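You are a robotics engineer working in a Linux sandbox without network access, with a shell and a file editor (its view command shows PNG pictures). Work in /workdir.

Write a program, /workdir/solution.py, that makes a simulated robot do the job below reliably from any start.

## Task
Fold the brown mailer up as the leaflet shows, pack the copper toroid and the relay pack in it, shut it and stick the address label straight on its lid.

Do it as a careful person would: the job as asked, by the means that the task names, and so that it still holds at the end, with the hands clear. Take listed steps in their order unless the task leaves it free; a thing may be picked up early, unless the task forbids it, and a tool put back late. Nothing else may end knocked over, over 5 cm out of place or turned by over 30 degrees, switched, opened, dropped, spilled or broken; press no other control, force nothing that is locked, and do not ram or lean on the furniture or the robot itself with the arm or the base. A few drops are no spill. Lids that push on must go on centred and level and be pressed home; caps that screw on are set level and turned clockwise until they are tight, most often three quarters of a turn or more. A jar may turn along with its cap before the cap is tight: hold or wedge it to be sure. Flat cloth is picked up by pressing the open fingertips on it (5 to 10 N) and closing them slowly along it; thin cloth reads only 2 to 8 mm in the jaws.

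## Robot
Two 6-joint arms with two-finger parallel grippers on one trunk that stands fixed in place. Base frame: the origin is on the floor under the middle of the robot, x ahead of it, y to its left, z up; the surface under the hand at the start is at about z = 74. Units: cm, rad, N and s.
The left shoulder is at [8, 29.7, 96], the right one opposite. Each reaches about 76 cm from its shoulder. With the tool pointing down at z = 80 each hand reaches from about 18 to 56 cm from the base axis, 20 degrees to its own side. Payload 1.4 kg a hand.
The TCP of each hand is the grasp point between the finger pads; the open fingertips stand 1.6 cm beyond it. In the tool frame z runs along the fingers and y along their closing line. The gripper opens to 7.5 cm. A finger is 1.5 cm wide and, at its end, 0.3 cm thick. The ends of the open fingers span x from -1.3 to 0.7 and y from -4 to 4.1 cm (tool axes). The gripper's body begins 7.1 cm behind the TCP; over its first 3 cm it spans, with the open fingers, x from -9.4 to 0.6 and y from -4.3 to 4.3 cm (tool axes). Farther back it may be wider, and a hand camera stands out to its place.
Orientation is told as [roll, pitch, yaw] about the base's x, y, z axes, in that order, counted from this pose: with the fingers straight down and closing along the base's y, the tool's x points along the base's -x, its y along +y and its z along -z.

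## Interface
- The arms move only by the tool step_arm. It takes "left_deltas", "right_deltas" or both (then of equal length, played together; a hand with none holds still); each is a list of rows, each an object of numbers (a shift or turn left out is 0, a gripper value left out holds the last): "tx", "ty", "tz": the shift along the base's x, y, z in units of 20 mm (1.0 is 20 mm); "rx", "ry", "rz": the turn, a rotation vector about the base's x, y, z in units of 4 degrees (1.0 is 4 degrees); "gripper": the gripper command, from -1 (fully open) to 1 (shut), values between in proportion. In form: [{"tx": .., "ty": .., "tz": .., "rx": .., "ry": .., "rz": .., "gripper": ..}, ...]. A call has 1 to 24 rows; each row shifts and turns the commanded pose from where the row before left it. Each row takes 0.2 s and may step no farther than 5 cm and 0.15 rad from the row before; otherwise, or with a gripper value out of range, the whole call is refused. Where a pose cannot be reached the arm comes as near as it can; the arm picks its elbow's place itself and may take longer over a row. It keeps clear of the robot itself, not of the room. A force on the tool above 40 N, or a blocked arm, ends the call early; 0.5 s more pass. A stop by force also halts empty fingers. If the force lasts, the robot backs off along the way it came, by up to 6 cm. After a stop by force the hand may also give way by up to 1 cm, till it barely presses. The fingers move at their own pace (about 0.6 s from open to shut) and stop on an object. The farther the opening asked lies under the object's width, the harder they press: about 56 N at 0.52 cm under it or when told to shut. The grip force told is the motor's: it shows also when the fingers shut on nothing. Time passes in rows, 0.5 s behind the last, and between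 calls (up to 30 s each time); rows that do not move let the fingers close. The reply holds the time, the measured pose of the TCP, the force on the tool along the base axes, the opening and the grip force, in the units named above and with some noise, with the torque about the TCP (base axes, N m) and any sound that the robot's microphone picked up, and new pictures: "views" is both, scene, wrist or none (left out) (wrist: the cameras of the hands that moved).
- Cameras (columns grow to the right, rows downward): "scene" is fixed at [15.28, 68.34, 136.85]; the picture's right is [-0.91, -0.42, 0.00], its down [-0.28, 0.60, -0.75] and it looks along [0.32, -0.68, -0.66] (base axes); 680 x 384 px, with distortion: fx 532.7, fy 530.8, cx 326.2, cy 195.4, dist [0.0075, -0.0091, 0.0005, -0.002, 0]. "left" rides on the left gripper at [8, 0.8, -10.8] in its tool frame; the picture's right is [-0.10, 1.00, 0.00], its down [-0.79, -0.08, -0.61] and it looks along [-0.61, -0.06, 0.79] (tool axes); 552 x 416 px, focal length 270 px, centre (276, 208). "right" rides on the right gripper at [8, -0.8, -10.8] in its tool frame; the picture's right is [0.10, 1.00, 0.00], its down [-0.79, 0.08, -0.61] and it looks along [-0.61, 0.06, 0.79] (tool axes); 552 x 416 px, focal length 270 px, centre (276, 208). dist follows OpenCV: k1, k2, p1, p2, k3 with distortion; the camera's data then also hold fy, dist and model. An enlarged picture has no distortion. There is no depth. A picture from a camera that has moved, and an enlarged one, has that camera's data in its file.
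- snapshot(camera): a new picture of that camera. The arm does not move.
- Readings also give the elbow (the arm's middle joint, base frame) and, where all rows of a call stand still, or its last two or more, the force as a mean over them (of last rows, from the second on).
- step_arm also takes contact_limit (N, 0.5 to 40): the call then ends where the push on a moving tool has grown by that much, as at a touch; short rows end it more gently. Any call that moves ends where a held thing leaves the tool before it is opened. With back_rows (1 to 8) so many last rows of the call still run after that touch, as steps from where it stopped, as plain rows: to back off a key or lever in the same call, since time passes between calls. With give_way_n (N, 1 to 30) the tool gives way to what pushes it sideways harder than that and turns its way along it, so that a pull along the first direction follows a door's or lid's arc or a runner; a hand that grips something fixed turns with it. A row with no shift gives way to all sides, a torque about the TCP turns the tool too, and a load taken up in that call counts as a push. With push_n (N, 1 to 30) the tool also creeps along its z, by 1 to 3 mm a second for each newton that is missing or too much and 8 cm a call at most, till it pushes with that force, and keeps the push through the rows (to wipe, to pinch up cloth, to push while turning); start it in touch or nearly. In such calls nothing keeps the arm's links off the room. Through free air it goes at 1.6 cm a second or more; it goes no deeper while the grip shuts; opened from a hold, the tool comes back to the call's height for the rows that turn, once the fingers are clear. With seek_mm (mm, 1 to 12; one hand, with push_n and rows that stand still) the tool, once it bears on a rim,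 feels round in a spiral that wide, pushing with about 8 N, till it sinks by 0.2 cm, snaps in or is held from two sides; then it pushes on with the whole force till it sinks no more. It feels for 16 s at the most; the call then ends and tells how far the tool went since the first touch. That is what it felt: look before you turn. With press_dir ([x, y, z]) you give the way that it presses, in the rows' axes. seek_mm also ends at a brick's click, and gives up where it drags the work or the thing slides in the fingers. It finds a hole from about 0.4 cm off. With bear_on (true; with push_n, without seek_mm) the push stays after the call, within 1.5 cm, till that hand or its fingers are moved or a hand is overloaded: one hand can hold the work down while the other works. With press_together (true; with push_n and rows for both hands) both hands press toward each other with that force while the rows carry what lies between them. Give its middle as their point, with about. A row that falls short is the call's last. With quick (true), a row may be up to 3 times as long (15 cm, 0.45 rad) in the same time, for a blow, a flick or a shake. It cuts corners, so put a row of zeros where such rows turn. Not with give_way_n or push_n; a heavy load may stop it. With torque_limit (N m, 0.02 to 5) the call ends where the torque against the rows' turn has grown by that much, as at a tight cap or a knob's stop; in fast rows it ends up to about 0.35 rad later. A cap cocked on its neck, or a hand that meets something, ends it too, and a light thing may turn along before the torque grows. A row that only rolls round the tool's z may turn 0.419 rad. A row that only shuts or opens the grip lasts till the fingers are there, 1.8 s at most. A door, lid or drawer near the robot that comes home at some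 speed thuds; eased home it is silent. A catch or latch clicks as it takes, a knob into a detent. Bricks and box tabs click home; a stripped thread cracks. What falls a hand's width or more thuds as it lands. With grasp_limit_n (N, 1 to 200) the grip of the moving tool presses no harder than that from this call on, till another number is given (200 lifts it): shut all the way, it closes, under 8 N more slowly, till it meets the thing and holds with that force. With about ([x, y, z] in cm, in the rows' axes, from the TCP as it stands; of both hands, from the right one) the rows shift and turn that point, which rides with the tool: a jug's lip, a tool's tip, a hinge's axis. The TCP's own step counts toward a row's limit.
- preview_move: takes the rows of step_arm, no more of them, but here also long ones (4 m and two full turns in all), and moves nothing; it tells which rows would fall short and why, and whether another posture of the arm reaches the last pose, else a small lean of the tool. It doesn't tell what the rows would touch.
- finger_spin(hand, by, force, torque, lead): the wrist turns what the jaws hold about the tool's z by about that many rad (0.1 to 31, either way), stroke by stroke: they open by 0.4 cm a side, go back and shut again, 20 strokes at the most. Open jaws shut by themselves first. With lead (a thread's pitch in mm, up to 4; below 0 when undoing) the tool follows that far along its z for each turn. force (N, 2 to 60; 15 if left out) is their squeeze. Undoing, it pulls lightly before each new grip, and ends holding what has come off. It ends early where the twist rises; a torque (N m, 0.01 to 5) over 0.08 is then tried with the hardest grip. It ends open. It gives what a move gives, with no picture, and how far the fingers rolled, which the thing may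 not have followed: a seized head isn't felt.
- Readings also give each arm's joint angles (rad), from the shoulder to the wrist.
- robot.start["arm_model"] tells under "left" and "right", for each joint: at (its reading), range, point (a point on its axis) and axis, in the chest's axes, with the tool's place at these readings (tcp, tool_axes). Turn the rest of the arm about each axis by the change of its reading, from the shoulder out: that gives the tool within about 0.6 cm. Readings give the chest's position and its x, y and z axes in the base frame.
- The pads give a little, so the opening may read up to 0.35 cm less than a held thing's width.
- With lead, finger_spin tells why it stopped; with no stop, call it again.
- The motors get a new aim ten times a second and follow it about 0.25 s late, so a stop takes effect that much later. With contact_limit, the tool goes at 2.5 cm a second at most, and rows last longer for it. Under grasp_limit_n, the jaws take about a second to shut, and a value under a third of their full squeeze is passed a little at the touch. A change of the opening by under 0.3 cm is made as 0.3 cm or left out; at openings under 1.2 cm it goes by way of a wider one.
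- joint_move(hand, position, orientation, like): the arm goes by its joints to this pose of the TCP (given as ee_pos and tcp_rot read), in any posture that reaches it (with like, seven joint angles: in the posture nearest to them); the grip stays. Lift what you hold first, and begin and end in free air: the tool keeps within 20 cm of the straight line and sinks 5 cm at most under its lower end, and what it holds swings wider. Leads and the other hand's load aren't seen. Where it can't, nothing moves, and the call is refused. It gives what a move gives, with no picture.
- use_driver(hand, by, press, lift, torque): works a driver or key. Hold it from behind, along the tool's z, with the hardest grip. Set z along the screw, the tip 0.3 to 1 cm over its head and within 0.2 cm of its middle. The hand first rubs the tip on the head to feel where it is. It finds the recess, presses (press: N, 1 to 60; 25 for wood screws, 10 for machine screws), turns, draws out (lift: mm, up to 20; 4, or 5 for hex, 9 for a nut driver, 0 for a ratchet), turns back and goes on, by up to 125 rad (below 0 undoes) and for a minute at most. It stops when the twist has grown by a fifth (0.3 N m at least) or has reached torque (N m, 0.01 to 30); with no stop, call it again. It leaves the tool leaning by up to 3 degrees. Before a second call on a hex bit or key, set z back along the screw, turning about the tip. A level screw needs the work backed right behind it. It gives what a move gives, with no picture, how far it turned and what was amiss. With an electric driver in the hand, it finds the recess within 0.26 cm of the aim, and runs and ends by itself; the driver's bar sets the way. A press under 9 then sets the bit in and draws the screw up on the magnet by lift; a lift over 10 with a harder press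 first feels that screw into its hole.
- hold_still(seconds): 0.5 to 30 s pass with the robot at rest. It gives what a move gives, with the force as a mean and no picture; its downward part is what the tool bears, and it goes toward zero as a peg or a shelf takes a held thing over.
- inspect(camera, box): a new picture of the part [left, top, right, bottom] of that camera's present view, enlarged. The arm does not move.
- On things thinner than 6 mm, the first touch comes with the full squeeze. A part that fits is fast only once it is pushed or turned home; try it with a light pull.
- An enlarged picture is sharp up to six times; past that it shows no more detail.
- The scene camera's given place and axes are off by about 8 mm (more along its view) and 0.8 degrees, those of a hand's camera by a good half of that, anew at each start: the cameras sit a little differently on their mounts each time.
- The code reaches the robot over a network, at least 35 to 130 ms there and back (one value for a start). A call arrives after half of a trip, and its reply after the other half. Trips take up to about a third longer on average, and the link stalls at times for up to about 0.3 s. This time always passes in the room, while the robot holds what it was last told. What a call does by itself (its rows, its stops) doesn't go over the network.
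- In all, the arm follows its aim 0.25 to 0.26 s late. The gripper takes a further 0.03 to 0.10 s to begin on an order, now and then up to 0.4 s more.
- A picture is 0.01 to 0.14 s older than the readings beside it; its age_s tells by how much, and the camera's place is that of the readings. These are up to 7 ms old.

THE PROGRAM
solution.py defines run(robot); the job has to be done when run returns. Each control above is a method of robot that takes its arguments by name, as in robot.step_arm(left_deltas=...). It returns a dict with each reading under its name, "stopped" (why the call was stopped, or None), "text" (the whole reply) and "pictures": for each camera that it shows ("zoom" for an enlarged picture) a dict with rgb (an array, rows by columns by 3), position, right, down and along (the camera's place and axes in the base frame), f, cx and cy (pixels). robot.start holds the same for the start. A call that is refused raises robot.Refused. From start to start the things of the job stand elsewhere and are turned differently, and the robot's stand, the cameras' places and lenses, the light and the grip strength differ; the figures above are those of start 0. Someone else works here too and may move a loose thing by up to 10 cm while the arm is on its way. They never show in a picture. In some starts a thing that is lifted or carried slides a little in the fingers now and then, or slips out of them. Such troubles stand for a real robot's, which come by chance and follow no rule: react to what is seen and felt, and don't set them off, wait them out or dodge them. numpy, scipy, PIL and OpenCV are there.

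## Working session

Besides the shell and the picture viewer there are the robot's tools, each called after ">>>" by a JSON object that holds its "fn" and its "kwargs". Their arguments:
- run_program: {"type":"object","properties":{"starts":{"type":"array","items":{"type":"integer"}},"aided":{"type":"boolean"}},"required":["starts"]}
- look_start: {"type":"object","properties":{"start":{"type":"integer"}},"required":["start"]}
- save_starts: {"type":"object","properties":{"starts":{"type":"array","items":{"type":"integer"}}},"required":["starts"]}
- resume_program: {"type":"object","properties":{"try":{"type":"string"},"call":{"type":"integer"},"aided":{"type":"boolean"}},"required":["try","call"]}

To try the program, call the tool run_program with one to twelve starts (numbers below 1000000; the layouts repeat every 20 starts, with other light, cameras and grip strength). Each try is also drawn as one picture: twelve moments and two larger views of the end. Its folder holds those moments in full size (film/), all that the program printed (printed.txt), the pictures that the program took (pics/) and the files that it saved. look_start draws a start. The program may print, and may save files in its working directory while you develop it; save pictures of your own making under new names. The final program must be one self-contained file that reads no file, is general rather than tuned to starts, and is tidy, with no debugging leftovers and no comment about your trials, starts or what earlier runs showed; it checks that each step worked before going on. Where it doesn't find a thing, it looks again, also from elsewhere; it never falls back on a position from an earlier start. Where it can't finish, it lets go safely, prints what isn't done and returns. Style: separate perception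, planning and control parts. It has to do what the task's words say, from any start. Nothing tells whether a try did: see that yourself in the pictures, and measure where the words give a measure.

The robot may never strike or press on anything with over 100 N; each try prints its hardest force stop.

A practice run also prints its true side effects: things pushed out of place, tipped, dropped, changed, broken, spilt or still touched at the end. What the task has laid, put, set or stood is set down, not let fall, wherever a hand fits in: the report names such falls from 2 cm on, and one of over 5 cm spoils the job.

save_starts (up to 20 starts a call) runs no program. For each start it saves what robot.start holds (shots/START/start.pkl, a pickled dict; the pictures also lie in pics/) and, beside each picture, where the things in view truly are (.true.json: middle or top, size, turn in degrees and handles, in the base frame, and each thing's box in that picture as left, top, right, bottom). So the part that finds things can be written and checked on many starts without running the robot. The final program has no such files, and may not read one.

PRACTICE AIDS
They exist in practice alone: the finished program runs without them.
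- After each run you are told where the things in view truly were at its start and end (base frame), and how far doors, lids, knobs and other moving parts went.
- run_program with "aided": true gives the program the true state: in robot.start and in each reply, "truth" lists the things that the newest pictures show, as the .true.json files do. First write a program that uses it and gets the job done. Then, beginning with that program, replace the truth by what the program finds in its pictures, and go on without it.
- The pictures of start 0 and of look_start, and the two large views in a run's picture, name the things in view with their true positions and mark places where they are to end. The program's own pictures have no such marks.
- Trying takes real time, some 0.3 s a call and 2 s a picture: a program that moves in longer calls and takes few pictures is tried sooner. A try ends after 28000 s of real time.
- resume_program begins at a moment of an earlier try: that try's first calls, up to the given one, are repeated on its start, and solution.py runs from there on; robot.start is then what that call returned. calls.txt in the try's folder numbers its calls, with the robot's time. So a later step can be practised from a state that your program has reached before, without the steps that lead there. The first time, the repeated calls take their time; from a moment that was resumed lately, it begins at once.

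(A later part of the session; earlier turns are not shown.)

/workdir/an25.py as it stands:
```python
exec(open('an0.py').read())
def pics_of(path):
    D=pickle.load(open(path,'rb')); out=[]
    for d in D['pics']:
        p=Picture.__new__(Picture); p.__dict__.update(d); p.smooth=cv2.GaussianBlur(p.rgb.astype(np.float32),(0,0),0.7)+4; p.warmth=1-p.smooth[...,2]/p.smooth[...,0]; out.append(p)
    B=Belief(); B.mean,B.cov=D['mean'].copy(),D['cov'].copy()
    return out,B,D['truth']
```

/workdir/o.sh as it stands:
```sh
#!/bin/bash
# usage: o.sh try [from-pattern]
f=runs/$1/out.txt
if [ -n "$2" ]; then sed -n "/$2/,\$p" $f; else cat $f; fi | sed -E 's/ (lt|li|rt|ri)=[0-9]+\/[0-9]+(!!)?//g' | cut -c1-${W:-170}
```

```bash
cd /workdir && cat src/40_control.py src/45_watching.py
```

```text
# ---------------------------------------------------------------- control

JOINT_SLACK = rad([0.06, 0.07, 0.08, 0.15, 0.15, 0.4])
JOINT_FRICTION = rad([0.42, 0.45, 0.5, 0.88, 1.0, 0.9])  # how far each joint trails its command without a load
LOAD_FRICTION = vec(0.15, 0.16, 0.165, 0.06, 0.1, 0.1)  # the share of its load that adds to that
SAG = 0.04  # the share of the arm's weight that the motors leave uncarried
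JOINT_DELAY = vec(0, 0, 0, 0.9, 0.9, 0.8)  # rows by which the wrist follows later than the arm


class Arm:
    """One arm: turns true tool poses into commands, with its errors and friction allowed for."""

    def __init__(self, start, hand, belief):
        self.hand, self.belief = hand, belief
        self.kinematics = Kinematics(start, hand)
        self.drive, self.trim, self.lead = np.zeros((3, 6))
        self.width = OPEN
        self.read(start)
        self.command = self.reading
        self.aim = self.q
        self.mount = inv(self.reading) @ Picture(start["pictures"][hand], hand).read

    def read(self, reply):
        self.reading = read_pose(reply, self.hand)
        self.q = self.kinematics.solve(self.reading, self.kinematics.angles(reply))[0]
        self.opening = reply[self.hand + "_grip_width"]

    def forget_command(self):
        self.command, self.aim = self.reading, self.q

    def basis(self, q):
        return error_basis(self.kinematics, q, self.drive)

    def true_pose(self, q):
        return twisted(self.kinematics.chain(q)[0], self.belief.arm_error(self.hand, self.basis(q)))

    @property
    def tool(self):
        return self.true_pose(self.q)

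    @property
    def goal(self):
        return self.true_pose(self.aim)

    @property
    def miss(self):
        """How far the fingertips are from their aim."""
        tips = [[0, s * self.width / 2, TIP] for s in (-1, 1)]
        read, aimed = (apply(self.kinematics.chain(q)[0], tips) for q in (self.q, self.aim))
        return np.linalg.norm(read - aimed, axis=1).max()

    def joints_for(self, target, seed):
        """Joint readings at which the tool is truly at the target, and the miss in cm."""
        q = seed
        for _ in range(2):
            error = self.belief.arm_error(self.hand, self.basis(q))
            q, miss = self.kinematics.solve(twisted(target, -error), q)
        return q, miss

    def correct(self):
        """Sets the leads so that the next row takes out what is left of the last move's error."""
        error = self.aim - self.q
        off = np.abs(error) > JOINT_SLACK
        onward = off & (error * self.drive > 0)
        self.trim = np.where(onward, np.clip(self.trim + 0.9 * error, -rad(1.5), rad(1.5)),
                             np.where(off, 0, self.trim))
        self.drive = np.where(off, np.sign(error), self.drive)

    def course(self, path):
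        """The joint angles from the present aim through a list of steps."""
        angles = [self.aim]
        for step in path:
            q, miss = self.joints_for(step.target, angles[-1])
            if miss > 0.3:
                raise Trouble(f"out of the {self.hand} arm's reach")
            angles.append(q)
        return angles

    def rows(self, path, angles):
        """The commands for a list of steps and their course, and one more in which the wrist comes to rest."""
        moves = np.diff(angles + angles[-1:] * 2, axis=0)
        ahead = JOINT_DELAY * (moves[:-1] + moves[1:]) / 2
        ahead[0] += JOINT_DELAY * moves[0] / 2
        rows = []
        for step, q, extra in zip(path + path[-1:], angles[1:] + angles[-1:], ahead):
            self.width = self.width if step.width is None else step.width
            rows.append(self.row(q, step.force, step.at, extra))
        return rows

    def row(self, q, force=None, at=None, ahead=0.0):
        """The next command on the way to these joint angles, while pushing with a force."""
        lead = np.zeros(6) if force is None else self.kinematics.lead(q, force, at)
        drive = np.clip(self.drive + (q - self.aim + 0.2 * (lead - self.lead)) / rad(0.05), -1, 1)
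        self.trim = np.where(drive * self.drive > 0, self.trim, 0) * np.exp(-np.abs(q - self.aim) / rad(15))
        self.drive, self.aim, self.lead = drive, q, lead
        weight = -100 * gravity_torques(*self.kinematics.chain(q)) / self.kinematics.STIFFNESS
        friction = JOINT_FRICTION + LOAD_FRICTION * np.abs(weight + lead)
        q = q + 0.92 * drive * friction + SAG * weight + self.trim + lead + ahead
        target = self.kinematics.chain(np.clip(q, *(self.kinematics.limits + [0.004, -0.004]).T))[0]
        distance, angle = gap(self.command, target)
        target = blend(self.command, target, min(1.0, 4.9 / max(distance, 1e-9), 0.148 / max(angle, 1e-9)))
        shift = (target[:3, 3] - self.command[:3, 3]) / 2
        turn = deg(rotvec(target[:3, :3] @ self.command[:3, :3].T)) / 4
        self.command = target
        row = dict(zip(("tx", "ty", "tz", "rx", "ry", "rz"), map(float, np.r_[shift, turn])))
        row["gripper"] = float(np.clip(1 - 2 * self.width / OPEN, -1, 1))
        return row


class Rig:
    """The robot: both arms and the cameras."""

    def __init__(self, robot):
        self.robot, self.belief = robot, Belief()
        self.arms = {hand: Arm(robot.start, hand, self.belief) for hand in HANDS}
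        self.room = Room({hand: arm.kinematics for hand, arm in self.arms.items()}, self.belief)
        self.reply, self.clicks = robot.start, 0

    def send(self, rows, **options):
        """One call; returns the number of rows that were played."""
        self.reply = self.robot.step_arm(**{hand + "_deltas": r for hand, r in rows.items()}, **options)
        for arm in self.arms.values():
            arm.read(self.reply)
        self.clicks += "click" in str(self.reply.get("heard"))
        stop = self.reply["stopped"]
        for hand in rows if stop else ():
            self.arms[hand].forget_command()
        if "out of reach" in self.reply["text"]:
            raise Trouble("a move fell short")
        if not stop:
            return len(next(iter(rows.values())))
        if "left the tool" not in stop:
            raise Trouble("a hand was stopped")
        row = re.search(r"row (\d+)", stop)
        return int(row[1]) if row else 1

    def play(self, paths, **options):
        """Plays lists of steps, one for each hand, together."""
        first, count = 0, max(map(len, paths.values()))
        while first < count:
            part = range(first, min(first + 23, count))
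            steps = {hand: [path[min(i, len(path) - 1)] for i in part] for hand, path in paths.items()}
            courses = {hand: self.arms[hand].course(path) for hand, path in steps.items()}
            played = self.send({hand: self.arms[hand].rows(steps[hand], courses[hand]) for hand in paths}, **options)
            first += min(played, len(part)) if not self.reply["stopped"] else max(1, min(played, len(part)) - 1)

    def grip(self, hand, width, limit=200):
        """Moves only the fingers, with a limit to their force, and waits for them."""
        self.arms[hand].width = width
        self.send({hand: [{"gripper": 1 - 2 * width / OPEN}] * 2}, grasp_limit_n=limit)

    def reset_command(self, hand):
        """In free air: has the robot take the hand's present pose for its command."""
        self.reply = self.robot.joint_move(hand=hand, position=self.reply[hand + "_ee_pos"], orientation=self.reply[hand + "_tcp_rot"],
                                           like=self.reply[hand + "_joint angles"])
        self.arms[hand].forget_command()
        self.arms[hand].read(self.reply)

    def line(self, start, end, speed=2.5, **step):
        distance, angle = gap(start, end)
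        count = max(1, math.ceil(max(distance / speed, angle / min(0.1, speed * 0.06))))
        return [Step(blend(start, end, (i + 1) / count), **step) for i in range(count)]

    def go(self, speed=2.5, width=None, force=None, rest=0, **targets):
        """Straight moves of one or both hands."""
        self.play({hand: self.line(self.arms[hand].goal, target, speed, width=width, force=force)
                   + [Step(target, width, force)] * rest for hand, target in targets.items()})

    def follow(self, route, widths):
        """Moves through a list of joint angles for each hand, at the greatest allowed pace; the fingers move on the way."""
        stages = [stage for start, end in zip(route, route[1:]) for stage in sweep(self.room, start, end, 3.5, 0.11)]
        moved = [hand for hand in HANDS if hand in widths or any(np.any(way[hand] != route[0][hand]) for way in route)]
        if moved:
            self.play({hand: [Step(stage[hand], widths.get(hand) if index >= len(stages) // 3 else None)
                              for index, stage in enumerate(stages)] for hand in moved})

    def rise(self, hand, height):
        now = {other: self.room.postures(other, arm.goal).q for other, arm in self.arms.items()}
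        self.follow([now, {**now, hand: lifted(self.room, hand, self.arms[hand].goal, height)}], {})

    def travel(self, widths=None, **targets):
        """Takes one or both hands through free air to these poses."""
        card = apply(self.belief.box, mailer_points(self.belief.angles))
        jaws = {hand: (arm.width, (widths or {}).get(hand, arm.width)) for hand, arm in self.arms.items()}
        if any(self.room.postures(hand, tool).margin < 0 for hand, tool in targets.items()):
            raise Trouble("a place is out of reach")
        route = plan_route(self.room, {hand: arm.goal for hand, arm in self.arms.items()}, targets, jaws, card)
        self.follow(route, widths or {})

    def settle(self, *hands, within=0.08, tries=4):
        """In free air: corrects the hands until their fingertips are where they were sent."""
        for _ in range(tries):
            arms = [self.arms[hand] for hand in hands if self.arms[hand].miss > within]
            if not arms:
                break
            for arm in arms:
                arm.correct()
            self.send({arm.hand: [arm.row(arm.aim) for _ in range(2)] for arm in arms})

    def wrap_picture(self, data, source):
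        picture = Picture(data, source)
        if source != "scene":
            arm = self.arms[source]
            picture.tool, picture.basis, picture.mount = arm.reading, arm.basis(arm.q), arm.mount
            picture.opening = arm.opening
        self.belief.place_camera(picture)
        return picture

    def picture(self, source, box=None):
        if box is None:
            return self.wrap_picture(self.robot.snapshot(camera=source)["pictures"][source], source)
        reply = self.robot.inspect(camera=source, box=[int(v) for v in box])
        return self.wrap_picture(reply["pictures"]["zoom"], source)
# ---------------------------------------------------------------- control: looking

ITEMS = (RELAY, TOROID)


class Watcher:
    """Takes the cameras to where they are needed, and keeps track of where things are."""

    def __init__(self, rig):
        self.rig, self.belief, self.room, self.arms = rig, rig.belief, rig.room, rig.arms
        self.scene = Picture(rig.robot.start["pictures"]["scene"], "scene")
        self.places, self.label, self.locked = {}, None, set()

    @property
    def table(self):
        return self.room.things["table"]

    def note_item(self, item, frame):
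        self.places[item], self.room.things[item.name] = frame, item.block(frame)

    def forget_item(self, item):
        self.places.pop(item, None)
        self.room.things.pop(item.name, None)

    def note_label(self, frame):
        self.label, self.room.things["feeder"] = frame, feeder_block(frame)

    def pictures(self, *hands):
        for hand in hands:
            self.belief.hand_moved(hand)
        return [self.rig.picture(hand) for hand in hands]

    def close_up(self, source, points):
        """An enlarged picture of the part of a camera's view that holds these points, or None if they are outside it."""
        view = self.scene if source == "scene" else self.rig.wrap_picture(self.rig.robot.start["pictures"][source], source)
        self.belief.place_camera(view)
        pixels = view.project(points)
        half = view.size / 2 * np.clip((np.ptp(pixels, axis=0) / view.size).max(), 0.17, 1)
        middle = (pixels.min(0) + pixels.max(0)) / 2
        if np.any(np.abs(middle - view.size / 2) > view.size / 2):
            return None
        middle = np.clip(middle, half, view.size - half)
        return self.rig.picture(source, np.r_[middle - half, middle + half])

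    def tour(self, shift):
        """Pictures of the whole table from both hands."""
        pictures = []
        for poses in survey_poses(shift):
            self.rig.travel(dict.fromkeys(HANDS, 0), **poses)
            pictures += self.pictures(*HANDS)
        return pictures

    def on_table(self, point):
        return self.table.edge < point[0] < 80 and abs(point[1]) < 55

    def find_mounts(self):
        """Learns where each camera sits on its hand from the fingertips, as two close-ups with different grounds show them."""
        seen = {hand: [] for hand in HANDS}
        for poses in itertools.chain(survey_poses(4), survey_poses(0), [{hand: rest_pose(hand) for hand in HANDS}]):
            self.rig.travel(dict.fromkeys(seen, OPEN), **poses)
            for hand in list(seen):
                arm = self.arms[hand]
                mount = find_fingertips(self.rig.picture(hand, [156, 115, 396, 245]), arm.mount) if arm.opening > OPEN - 0.1 else None
                if mount is not None and any(gap(mount, other)[0] < 0.12 for other in seen[hand]):
                    arm.mount = mount
                    del seen[hand]
                elif mount is not None:
                    seen[hand].append(mount)
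            if not seen:
                break

    def survey(self):
        """Finds the flat blank, the table's bounds, the items and the label."""
        for shift in (0, 4, 2, 6):
            self.belief.forget()
            self.room.things.clear()
            seen = self.tour(shift)
            pictures = [self.rig.picture("scene")] + seen
            if not fit_blank(self.belief, pictures):
                continue
            self.room.things["table"] = Table(seen, self.belief.box)
            label, frames = find_label(seen, self.table.edge), [item.find(pictures, self.on_table) for item in ITEMS]
            if any(frame is None for frame in frames + [label]) or out_of_place(self.belief, seen, self.table):
                continue
            self.note_label(label)
            for item, frame in zip(ITEMS, frames):
                self.note_item(item, frame)
            self.table.clear(np.min([thing.distance(TABLE_GRID) for thing in self.room.without("table").things.values()], 0) < 3)
            return
        raise Trouble("the things of the job were not all found")

    def calibrate(self):
        """Learns the arms' errors from varied views of the flat blank."""
        middle = np.clip(self.belief.box[:3, 3], [34, -8, TABLE_Z], [42, 8, TABLE_Z])
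        for hand in HANDS:
            for tool in calibration_poses(self.room, hand, middle):
                self.visit(hand, tool)
                self.look(hand)

    def look(self, *hands):
        """Refines the mailer's pose from where these hands are."""
        pictures, before = self.pictures(*hands), self.belief.copy()
        fit_mailer(self.belief, pictures)
        if out_of_place(self.belief, pictures, self.table):
            self.belief.take_over(before)
            raise Trouble("the mailer is not where it was")

    def overview(self):
        """Pictures of the whole mailer: from both hands, and from the scene camera if it has it in view."""
        self.rig.travel(dict.fromkeys(HANDS, 0), **vantages(self.room, self.belief.box, self.belief.angles))
        points = apply(self.belief.box, mailer_points(self.belief.angles))
        scene = self.close_up("scene", np.vstack([points + 5 * way for way in (X, -X, Y, -Y, Z)]))
        return self.pictures(*HANDS) + ([] if scene is None else [scene])

    def observe(self, hinges=()):
        """Measures the mailer anew, when these of its hinges may have come to any angle."""
        free = [name for name in HINGES if name not in self.locked]
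        self.belief.loosen([self.belief.hinge(name) for name in free], rad(1.5))
        self.belief.nudged(0.15, 0.7)
        pictures, before = self.overview(), self.belief.copy()
        reassess(self.belief, pictures, [name for name in free if name in hinges])
        for search in ([], free, free):
            if not out_of_place(self.belief, pictures[:2], self.table):
                break
            self.belief.take_over(before)
            self.belief.nudged(1, 4)
            relocate(self.belief, pictures[:2])
            pictures = self.overview() if gap(self.belief.box, before.box)[0] > 2 else pictures
            reassess(self.belief, pictures, [name for name in free if name in hinges or name in search])
        if out_of_place(self.belief, pictures[:2], self.table):
            raise Trouble("the mailer was not found again")
        for item, place in list(self.places.items()):
            frame = item.find(pictures, lambda point: np.linalg.norm(point - place[:3, 3]) < 13)
            if frame is not None and gap(frame, place)[0] > 2:
                self.note_item(item, frame)

    def sight_item(self, item, hand):
        """Whether a hand's camera shows an item near its noted place; notes the new one."""
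        place = self.places[item][:3, 3]
        frame = item.find(self.pictures(hand), lambda point: np.linalg.norm(point - place) < 13)
        if frame is not None:
            self.note_item(item, frame)
        return frame is not None

    def search_item(self, item):
        """Looks all over the table for an item."""
        self.forget_item(item)
        for shift in (0, 4):
            frame = item.find(self.tour(shift) + [self.rig.picture("scene")], self.on_table)
            if frame is not None:
                return self.note_item(item, frame)
        raise Trouble(f"the {item.name} was not found")

    def vantage(self, hand, frame, bearings, elevations, distances):
        """A pose from which a hand sees a frame's origin; the bearings count from its x."""
        card = apply(self.belief.box, mailer_points(self.belief.angles))
        return vantage(self.room, hand, frame[:3, 3], yaw_of(frame) + rad(np.array(bearings)), elevations, distances, card)

    def visit(self, hand, tool):
        self.rig.travel({hand: 0}, **{hand: tool, OTHER[hand]: rest_pose(OTHER[hand])})

    def over_lid(self, hand):
        return self.vantage(hand, self.belief.box @ LABEL_PLACE, 90 - SIDES[hand] * vec(90, 105, 75, 120, 140), (50, 42, 58), (26, 30))

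    def contents(self):
        """The items that are seen to lie in the open mailer."""
        self.visit("left", self.vantage("left", self.belief.box, (-110, -90, -130, -150, 180), (72, 66, 60), (30, 27)))
        picture, = self.pictures("left")
        return [item for item in ITEMS if item.lies_in(picture, self.belief.box)]

    def label_on_lid(self):
        self.visit("left", self.over_lid("left"))
        self.look("left")
        label = self.sight_label("left", self.belief.box @ LABEL_PLACE)
        if label is None:
            raise Trouble("the label is not on the lid")
        return label

    def sight_label(self, hand, frame, ranging=False):
        """The label's pose as a hand's camera shows it near a frame, or None."""
        picture = self.close_up(hand, apply(frame, 2 * LABEL_HALF * np.array([X, -X, Y, -Y])))
        found, share = (None, 0) if picture is None else fit_label(picture, frame, ranging)
        return found if share > 0.6 else None

    def find_label_again(self):
        """Measures the label on its feeder from nearby; if it is not there, looks all over the table."""
        for shift in (None, 0, 4):
            label = self.label if shift is None else find_label(self.tour(shift), self.table.edge)
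            if label is not None:
                self.note_label(label)
                self.visit("right", self.vantage("right", label, (-90, -65, -115, -40, -140, 0, 180), (55, 65, 45), (25, 29)))
                label = self.sight_label("right", label)
                if label is not None:
                    return self.note_label(label)
        raise Trouble("the label was not found")
```

```bash
cd /workdir && ./o.sh 122_start10 | head -12; sed -n 1,200p runs/122_start10/log.txt | awk '$1>=44 && $1<=70' | cut -c1-200; ls runs/122_start10 | head -80; grep -n "48\]" runs/122_start10/printed.txt | head -3
```

```text
  survey[16] box [  25.2  -16.5 -122.4] err [-0.3  0.1 -0.4] 
   edge 17.0 label [ 42.5 -47.5 -84. ] [('relay pack', array([24.7,  3.8, 36. ])), ('copper toroid', array([48.1, 11.2,  0. ]))]
TASK calibration call 16 t 14 real 14 cpu 3
  look[18] box [  24.9  -16.4 -122.1] err [-0.6  0.2 -0.1] 
  look[20] box [  24.9  -16.4 -122.1] err [-0.6  0.2 -0.1] 
  look[22] box [  24.8  -16.4 -122.1] err [-0.7  0.2 -0.1] 
  look[24] box [  24.8  -16.4 -122. ] err [-0.7  0.2  0. ] 
  look[26] box [  24.8  -16.4 -122.1] err [-0.7  0.2 -0.1] 
  look[28] box [  24.5  -16.5 -122.3] err [-1.   0.1 -0.3] 
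  look[30] box [  24.4  -16.4 -122.4] err [-1.1  0.2 -0.4] 
  look[32] box [  24.4  -16.4 -122.5] err [-1.1  0.2 -0.5] 
  look[34] box [  24.3  -16.3 -122.6] err [-1.2  0.3 -0.6] 
45 64.3 l5 [25.52, 4.17, 78.23] w7.47 f[-0.3, 0.8, 2.7] | [37.9, -29.89, 94.4] w0.00 f[-5.3, -1.9, -0.5]
46 65.3 l2 [25.58, 4.49, 78.1] w7.47 f[-4.3, 3.6, 1.6] | [37.91, -29.88, 94.41] w0.00 f[-4.0, -2.3, -1.7]
47 66.3 l2 [25.52, 4.25, 78.11] w7.47 f[6.1, -2.1, -2.2] | [37.92, -29.88, 94.41] w0.00 f[-5.0, -0.8, -1.8]
48 67.7 l5 [25.02, 3.03, 76.76] w7.47 f[1.6, -0.1, 3.4] | [37.94, -29.87, 94.42] w0.00 f[-5.4, -2.0, -0.9]
50 69.8 l7 [28.35, 4.9, 82.16] w7.47 f[0.0, -0.7, -4.3] | [37.98, -29.87, 94.42] w0.00 f[-4.2, -1.9, -1.8]
51 74.1 l18r18 [21.77, -5.36, 100.81] w0.00 f[1.0, 0.1, -3.6] | [25.53, -28.77, 100.17] w0.00 f[3.7, 1.7, 3.6]
55 79.8 l13r13 [49.04, 10.81, 84.3] w7.51 f[-10.6, 5.7, -1.2] | [37.92, -29.95, 94.45] w0.00 f[-5.0, -2.0, -2.1]
56 80.8 l2 [48.88, 10.14, 84.13] w7.51 f[10.9, -4.6, 0.4] | [37.93, -29.93, 94.46] w0.00 f[-4.9, -1.6, -1.8]
57 81.8 l2 [49.07, 10.16, 84.58] w7.51 f[11.1, -5.2, -0.7] | [37.94, -29.93, 94.46] w0.00 f[-4.7, -0.7, -1.5]
59 83.3 l4 [48.52, 10.31, 78.89] w7.51 f[0.0, -0.5, 2.4] | [37.95, -29.92, 94.47] w0.00 f[-5.0, -0.8, -1.5]
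60 84.3 l2 [48.71, 10.79, 78.87] w7.51 f[7.1, -4.4, -2.3] | [37.96, -29.92, 94.48] w0.00 f[-5.8, -0.9, -1.3]
61 85.3 l2 [49.02, 10.52, 79.87] w7.51 f[6.0, -4.0, -2.5] | [37.97, -29.91, 94.49] w0.00 f[-4.0, -0.9, -1.4]
62 86.3 l2 [48.94, 10.36, 79.85] w7.51 f[4.0, -3.0, -3.5] | [37.98, -29.92, 94.47] w0.00 f[-5.5, -1.6, -1.9]
63 87.9 l5 [49.94, 9.51, 77.09] w7.51 f[-10.8, 4.7, 1.1] | [38.0, -29.91, 94.48] w0.00 f[-4.9, -0.5, -1.7]
65 90.0 l7 [50.18, 10.07, 83.52] w7.51 f[-1.0, 0.2, -2.8] | [38.02, -29.91, 94.49] w0.00 f[-4.3, -0.8, -1.5]
66 93.3 l13r13 [21.55, -5.25, 100.7] w0.00 f[3.3, -5.1, 3.4] | [25.47, -28.69, 100.25] w0.00 f[3.4, 1.0, 3.3]
70 98.9 l12r12 [48.4, 11.17, 84.36] w7.51 f[-10.5, 5.4, -0.7] | [38.04, -30.07, 94.53] w0.00 f[-7.1, -1.8, -2.0]
calls.txt
cp016.pkl
cp042.pkl
cp054.pkl
cp069.pkl
cp084.pkl
cp099.pkl
cp114.pkl
cp129.pkl
film
film.png
k016_survey.pkl
k018_look.pkl
k020_look.pkl
k022_look.pkl
k024_look.pkl
k026_look.pkl
k028_look.pkl
k030_look.pkl
k032_look.pkl
k034_look.pkl
k036_look.pkl
k038_look.pkl
k042_obs.pkl
k044_item.pkl
k054_obs.pkl
k058_item.pkl
k069_obs.pkl
k073_item.pkl
k084_obs.pkl
k088_item.pkl
k099_obs.pkl
k103_item.pkl
k114_obs.pkl
k118_item.pkl
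k129_obs.pkl
log.txt
out.txt
pics
printed.txt
s016_survey_left.jpg
s016_survey_right.jpg
s016_survey_scene.jpg
s018_look_left.jpg
s020_look_left.jpg
s022_look_left.jpg
s024_look_left.jpg
s026_look_left.jpg
s028_look_right.jpg
s030_look_right.jpg
s032_look_right.jpg
s034_look_right.jpg
s036_look_right.jpg
s038_look_right.jpg
s042_obs_left.jpg
s042_obs_right.jpg
s042_obs_scene.jpg
s044_item_left.jpg
s049_trouble.jpg
s054_obs_left.jpg
s054_obs_right.jpg
s054_obs_scene.jpg
s058_item_left.jpg
s064_trouble.jpg
s069_obs_left.jpg
s069_obs_right.jpg
s069_obs_scene.jpg
s073_item_left.jpg
s079_trouble.jpg
s084_obs_left.jpg
s084_obs_right.jpg
s084_obs_scene.jpg
s088_item_left.jpg
s094_trouble.jpg
s099_obs_left.jpg
s099_obs_right.jpg
s099_obs_scene.jpg
s103_item_left.jpg
s109_trouble.jpg
s114_obs_left.jpg
```

```bash
cd /workdir && cat src/30_reach.py src/32_routes.py
```

```text
# ---------------------------------------------------------------- planning: what the arms can reach

WRIST = vec(-4.4, 0, -16.62)  # where the last two joints' axes meet, in the tool frame


def _between(a, b, count):
    return [np.asarray(a) + (np.asarray(b) - np.asarray(a)) * share for share in np.linspace(0, 1, count)]


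def finger_section(back):
    """A finger's extent along the tool's x, and its thickness, so far behind its tip."""
    return -0.55 - 0.87 * back, 0.6, np.interp(back, [0, 2.6, 7], [0.28, 0.65, 2.1])


def _finger_balls():
    balls = []
    for back in (0.3, 1.1, 2.1, 3.3, 4.7, 6.2, 7.7):
        low, high, thickness = finger_section(back)
        radius = max(thickness / 2, 0.3)
        balls += [(x, thickness / 2, TIP - back, radius)
                  for x in np.linspace(low + radius, high - radius, 2 + int((high - low) / 2.2))]
    balls.append((-8.6, 1.1, -6.3, 1.15))
    return np.vstack([np.array(balls) * [1, side, 1, 1] for side in (-1, 1)])


# Balls that cover a hand with shut fingers (x, y, z in the tool frame, and radius); the fingers' come first.
FINGER_BALLS = len(_finger_balls())
HAND_BALLS = np.vstack(
    [_finger_balls()] + [(x, y, -8.2, 1.0) for x in (-8.6, -5.9, -3.2, -0.4) for y in (-3.5, -1.2, 1.2, 3.5)]
    + [(-4.4, 0, -12.5, 3.3), (*WRIST, 4.0)] + _between((1.5, 0, -11.7, 0.9), (8.7, 0, -11.7, 1.7), 4))
JAW_SIDES = np.sign(HAND_BALLS[:, 1]) * (np.arange(len(HAND_BALLS)) < FINGER_BALLS)


class Postures:
    """Closed-form joint angles of one arm for an array of tool poses, and balls that cover the arm."""

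    UPPER, FORE, FORE_SKEW, LINK = 26.4, 25.22, rad(13.76), 7.39

    def __init__(self, kinematics, tools, widths=0.0):
        side = -SIDES[kinematics.hand]
        column, shoulder_z = kinematics.points[0], kinematics.points[1, 2]
        axes, origin = tools[..., :3, :3], tools[..., :3, 3]
        wrist = origin + axes @ WRIST
        away = (wrist - column) * [1, 1, 0]
        distance = np.linalg.norm(away, axis=-1)
        out = away / distance[..., None]
        across = np.cross(Z, out)
        dot = lambda a, b: np.sum(a * b, -1)
        in_plane = lambda angle: out * np.sin(angle)[..., None] + Z * np.cos(angle)[..., None]
        along = axes[..., 2]
        dip = (np.arctan2(dot(along, out), along[..., 2]) + rad(80)) % rad(360) - rad(80)
        link, knuckle = in_plane(dip), in_plane(dip + rad(90))
        r, z = distance - self.LINK * np.sin(dip) - 2.0, wrist[..., 2] - self.LINK * np.cos(dip) - shoulder_z
        bend = np.arccos(np.clip((r ** 2 + z ** 2 - self.UPPER ** 2 - self.FORE ** 2) / (2 * self.UPPER * self.FORE), -1, 1))
        lift = np.arctan2(r, z) - np.arctan2(self.FORE * np.sin(bend), self.UPPER + self.FORE * np.cos(bend))
        elbow = bend + self.FORE_SKEW
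        spin = np.arctan2(-side * dot(axes[..., 0], np.cross(along, knuckle)), dot(axes[..., 0], knuckle))
        self.q = np.stack([-side * np.arctan2(out[..., 1], out[..., 0]), lift, elbow, dip - lift - elbow,
                           np.arccos(np.clip(-side * dot(along, across), -1, 1)), spin], -1)
        low, high = kinematics.limits.T
        self.margin = np.minimum(np.minimum(self.q - low, high - self.q).min(-1), bend - rad(33))

        fourth, fore = wrist - self.LINK * link, in_plane(lift + bend)
        arm = (_between(fourth - 24 * fore, fourth - 5 * fore, 6) + [fourth - 1.1 * across, fourth + 1.1 * across]
               + _between(fourth + 2 * link - 5.2 * knuckle, wrist - 6.2 * knuckle, 3))
        own = HAND_BALLS[:, :3] + (np.asarray(widths)[..., None] / 2 * JAW_SIDES)[..., None] * Y
        hand = origin[..., None, :] + own @ np.swapaxes(axes, -1, -2)
        self.centres = np.concatenate([hand, np.stack(arm, -2)], -2)
        self.radii = np.r_[HAND_BALLS[:, 3], [3.0] * 6, [4.3] * 2, [3.7] * 3]


def clearance(a, b, radii):
    """Least distance between two sets of balls; leading axes broadcast."""
    apart = np.linalg.norm(a[..., :, None, :] - b[..., None, :, :], axis=-1)
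    return (apart - radii[:, None] - radii[None, :]).min((-1, -2))


TIP_CORNERS = np.array([(x, y, TIP) for x in (-0.55, 0.6) for y in (-0.28, 0.28)])
ARM_GAP = 1.5


def tip_corner(axes, direction):
    """The corner of the shut fingertips that lies farthest along a direction."""
    return TIP_CORNERS[np.argmax(TIP_CORNERS @ axes.T @ direction)]


class Block:
    """An obstacle: a box with a pose and half sizes."""

    def __init__(self, place, half):
        self.place, self.half = place, np.asarray(half, float)

    def distance(self, points):
        beyond = np.abs(apply(inv(self.place), points)) - self.half
        return np.linalg.norm(np.maximum(beyond, 0), axis=-1) + np.minimum(beyond.max(-1), 0)


class Room:
    """What the arms have to keep clear of."""

    BEAM = Block(pose((0, 0, 81)), (16.6, 43, 5.3))

    def __init__(self, kinematics, belief):
        self.kinematics, self.belief, self.things = kinematics, belief, {}

    def without(self, *names):
        room = Room(self.kinematics, self.belief)
        room.things = {name: thing for name, thing in self.things.items() if name not in names}
        return room

    def postures(self, hand, tools, widths=0.0):
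        return Postures(self.kinematics[hand], np.asarray(tools), widths)

    def commanded(self, hand, steps):
        """The postures that the motors are sent to for these steps: off by the arm's errors, and farther in a push."""
        arm, tools = self.kinematics[hand], []
        for step, q in zip(steps, self.postures(hand, [step.target for step in steps]).q):
            tool = step.target if step.force is None else arm.chain(q + arm.lead(q, step.force, step.at))[0]
            tools.append(twisted(tool, -self.belief.arm_error(hand, error_basis(arm, q, 0))))
        return self.postures(hand, tools, [step.width or 0 for step in steps])

    def body_leeway(self, hand, postures):
        """For each posture, how far (cm) it stays from the robot's body and from the joints' limits."""
        centres, radii, own = postures.centres, postures.radii, slice(len(HAND_BALLS))
        column = np.linalg.norm((centres[..., own, :] - self.kinematics[hand].points[0])[..., :2], axis=-1)
        return np.minimum.reduce([(self.BEAM.distance(centres) - radii).min(-1), (column - radii[own] - 8).min(-1),
                                  deg(postures.margin) / 5])

    def leeway(self, hand, postures, card=None):
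        """The same, with the table, the things on it and these points of card counted in."""
        centres, radii, body = postures.centres, postures.radii, slice(FINGER_BALLS, None)
        gaps = [self.body_leeway(hand, postures), (centres[..., body, 2] - radii[body] - TABLE_Z).min(-1)]
        gaps += [(block.distance(centres) - radii).min(-1) for block in self.things.values()]
        if card is not None and len(card):
            gaps.append((cKDTree(card).query(centres, distance_upper_bound=9)[0] - radii).min(-1))
        return np.minimum.reduce(gaps)

    def allows(self, hand, stroke, card):
        """Whether a hand can go through these steps."""
        postures = self.postures(hand, [step.target for step in stroke], [step.width or 0 for step in stroke])
        return self.leeway(hand, postures, card).min() > 0.4 and self.body_leeway(hand, self.commanded(hand, stroke)).min() > 0.4
def rest_pose(hand, height=94.0):
    """A place for a hand that has nothing to do."""
    side = -SIDES[hand]
    return pose((36, 30 * side, height), aimed(Z - 0.2 * X, -X + 0.3 * side * Y))


def sweep(room, start, end, stride, turn):
    """Tool poses of both hands on the way between two sets of joint angles, in steps of a given size."""
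    poses = lambda share: {hand: room.kinematics[hand].chain(start[hand] + share * (end[hand] - start[hand]))[0]
                           for hand in HANDS}
    coarse = [poses(share) for share in np.linspace(0, 1, 5)]
    steps = np.array([gap(a[hand], b[hand]) for a, b in zip(coarse, coarse[1:]) for hand in HANDS]) / [stride, turn]
    count = max(1, math.ceil(4 * steps.max()))
    return [poses((i + 1) / count) for i in range(count)]


def lifted(room, hand, tool, height):
    """Joint angles with the fingertips at least so high, as nearly over the given pose as the arm can."""
    rise = max(0.0, height - apply(tool, [0, 0, TIP])[2])
    inward = unit((room.kinematics[hand].points[0] - tool[:3, 3]) * [1, 1, 0])
    tilts = [turn_about(tool[:3, 3], np.cross(Z, inward) * rad(tilt)) @ tool for tilt in (0, 10, 20, 30, 40)]
    postures = room.postures(hand, [raised(option, rise) for option in tilts])
    return postures.q[np.argmax(postures.margin > rad(4))]


def plan_route(room, now, targets, widths, card):
    """Joint angles for both hands from their present poses to the targets, clear of everything; `widths` are
    their openings at the start and at the end."""
    goals = {**now, **targets}
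    joints = lambda tools: {hand: room.postures(hand, tools[hand]).q for hand in HANDS}
    rests = joints({hand: rest_pose(hand) for hand in HANDS})
    top = max([card[:, 2].max()] + [TABLE_Z + 2]) + 2.5

    def candidates(now, goals):
        start, end = joints(now), joints(goals)
        yield [start, end]
        for height in (top, top + 4, top + 9):
            up, over = ({hand: lifted(room, hand, tools[hand], height) if hand in targets else start[hand]
                         for hand in HANDS} for tools in (now, goals))
            yield [start, up, end]
            yield [start, over, end]
            yield [start, up, over, end]
            for hand in targets if len(targets) == 2 else ():
                yield [start, up, {**up, hand: over[hand]}, over, end]
            yield [start, up, {**up, **{hand: rests[hand] for hand in targets}}, over, end]

    def routes():
        """The plain ways first, then those on which a hand leaves or arrives along its fingers."""
        yield from candidates(now, goals)
        for back in (7, 13):
            for hand in targets:
                away, before = ({**tools, hand: tools[hand] @ pose(-back * Z)} for tools in (now, goals))
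                yield from (route + [joints(goals)] for route in candidates(now, before))
                yield from ([joints(now)] + route for route in candidates(away, goals))

    def leeways(tools):
        shares = np.linspace(0, 1, len(tools))
        postures = {hand: room.postures(hand, [stage[hand] for stage in tools], np.interp(shares, [0.3, 0.6], widths[hand])) for hand in HANDS}
        apart = clearance(postures["left"].centres, postures["right"].centres, postures["left"].radii)
        return np.array([room.leeway(hand, postures[hand], card) for hand in targets] + [apart - 0.5])

    needed = np.minimum(leeways([now, goals]).min(1) - 0.15, 1.5)
    best = (-np.inf, None)
    for route in routes():
        tools = [stage for a, b in zip(route, route[1:]) for stage in sweep(room, a, b, 2.0, 0.15)]
        spare = (leeways(tools).min(1) - needed).min()
        if spare >= 0:
            return route
        best = max(best, (spare, route), key=lambda pair: pair[0])
    if best[0] < -1.0:
        raise Trouble("no clear way for the hands")
    return best[1]


def standing_card(frame, states, without=()):
    """Points of the panels that stand clear of the table, for each of these sets of hinge angles."""
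    points = np.vstack([mailer_points(angles, [name for name in PANEL_NAMES if name not in without]) for angles in states])
    return apply(frame, points[points[:, 2] > 0.6])


def choose_hold(room, hand, frame, holds, stroke, states):
    """The first of these holds that leaves room for the other hand's stroke and for the panels it moves, or None."""
    tools, touched = np.array([hold.tool for hold in holds]), holds[0].touched
    level = [{**state, "tilt": 0.0} for state in states]
    postures = room.postures(hand, frame @ np.stack([tools, [hold.approach for hold in holds]], 1), holds[0].width)
    fit = room.leeway(hand, postures, standing_card(frame, [level[0], level[-1]], touched)).min(1) > 0.6
    fit &= room.leeway(hand, room.postures(hand, frame @ tools), standing_card(frame, level, touched)) > 0.6
    fit &= room.leeway(hand, room.postures(hand, frame @ tilted(max(state.get("tilt", 0) for state in states)) @ tools)) > 0.6
    worker = room.commanded(OTHER[hand], [step.within(frame) for step in stroke])
    for index in np.flatnonzero(fit):
        if clearance(postures.centres[index, :, None], worker.centres, worker.radii).min() > ARM_GAP:
            pushing = room.commanded(hand, [Step(holds[index].tool, force=holds[index].force).within(frame)])
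            if room.body_leeway(hand, pushing).min() > 0.4 and clearance(pushing.centres, worker.centres, worker.radii).min() > ARM_GAP:
                return holds[index]
    return None
```

```bash
cd /workdir && cat an33.py; grep -n "^6[0-3] " runs/122_start10/calls.txt | cut -c1-700; grep -n "^48 " runs/122_start10/calls.txt | cut -c1-900; W=400 ./o.sh 122_start10 | grep "48\]"
```

```text
exec(open('an25.py').read())
np.set_printoptions(precision=2,suppress=True,linewidth=200)
F=lambda f:None if f is None else np.r_[f[:2,3],deg(yaw_of(f))].round(1)
def state(tr,n):
    st=pickle.load(open('runs/%s/cp%03d.pkl'%(tr,n),'rb')); B=Belief(); B.mean,B.cov=st['mean'],st['cov']
    R=Room({h:Kinematics(st['start'],h) for h in HANDS},B); tb=Table.__new__(Table); tb.__dict__.update(st['table']); R.things['table']=tb; R.things['feeder']=feeder_block(st['label'])
    places={i:st['places'][i.name] for i in ITEMS if i.name in st['places']}
    for i,f in places.items(): R.things[i.name]=i.block(f)
    return st,R,B,places
if 0:
  for tr,n in (('119_start25',51),('119_start34',50),('119_start37',42)):
    st,R,B,places=state(tr,n)
    for h in HANDS:
        a=st['arms'][h]; print(tr,h,'mount',a['mount'][:3,3]-a['nominal_mount'][:3,3],B.mean[B.part[h]][:22])
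60:60 84.3 s step_arm
61:61 85.3 s step_arm
62:62 86.3 s step_arm
63:63 87.9 s step_arm
48:48 67.7 s step_arm
   [48] left hand out of reach, approached as far as the arm can: row 4 (row 4: the arm would meet the robot's body; s
```

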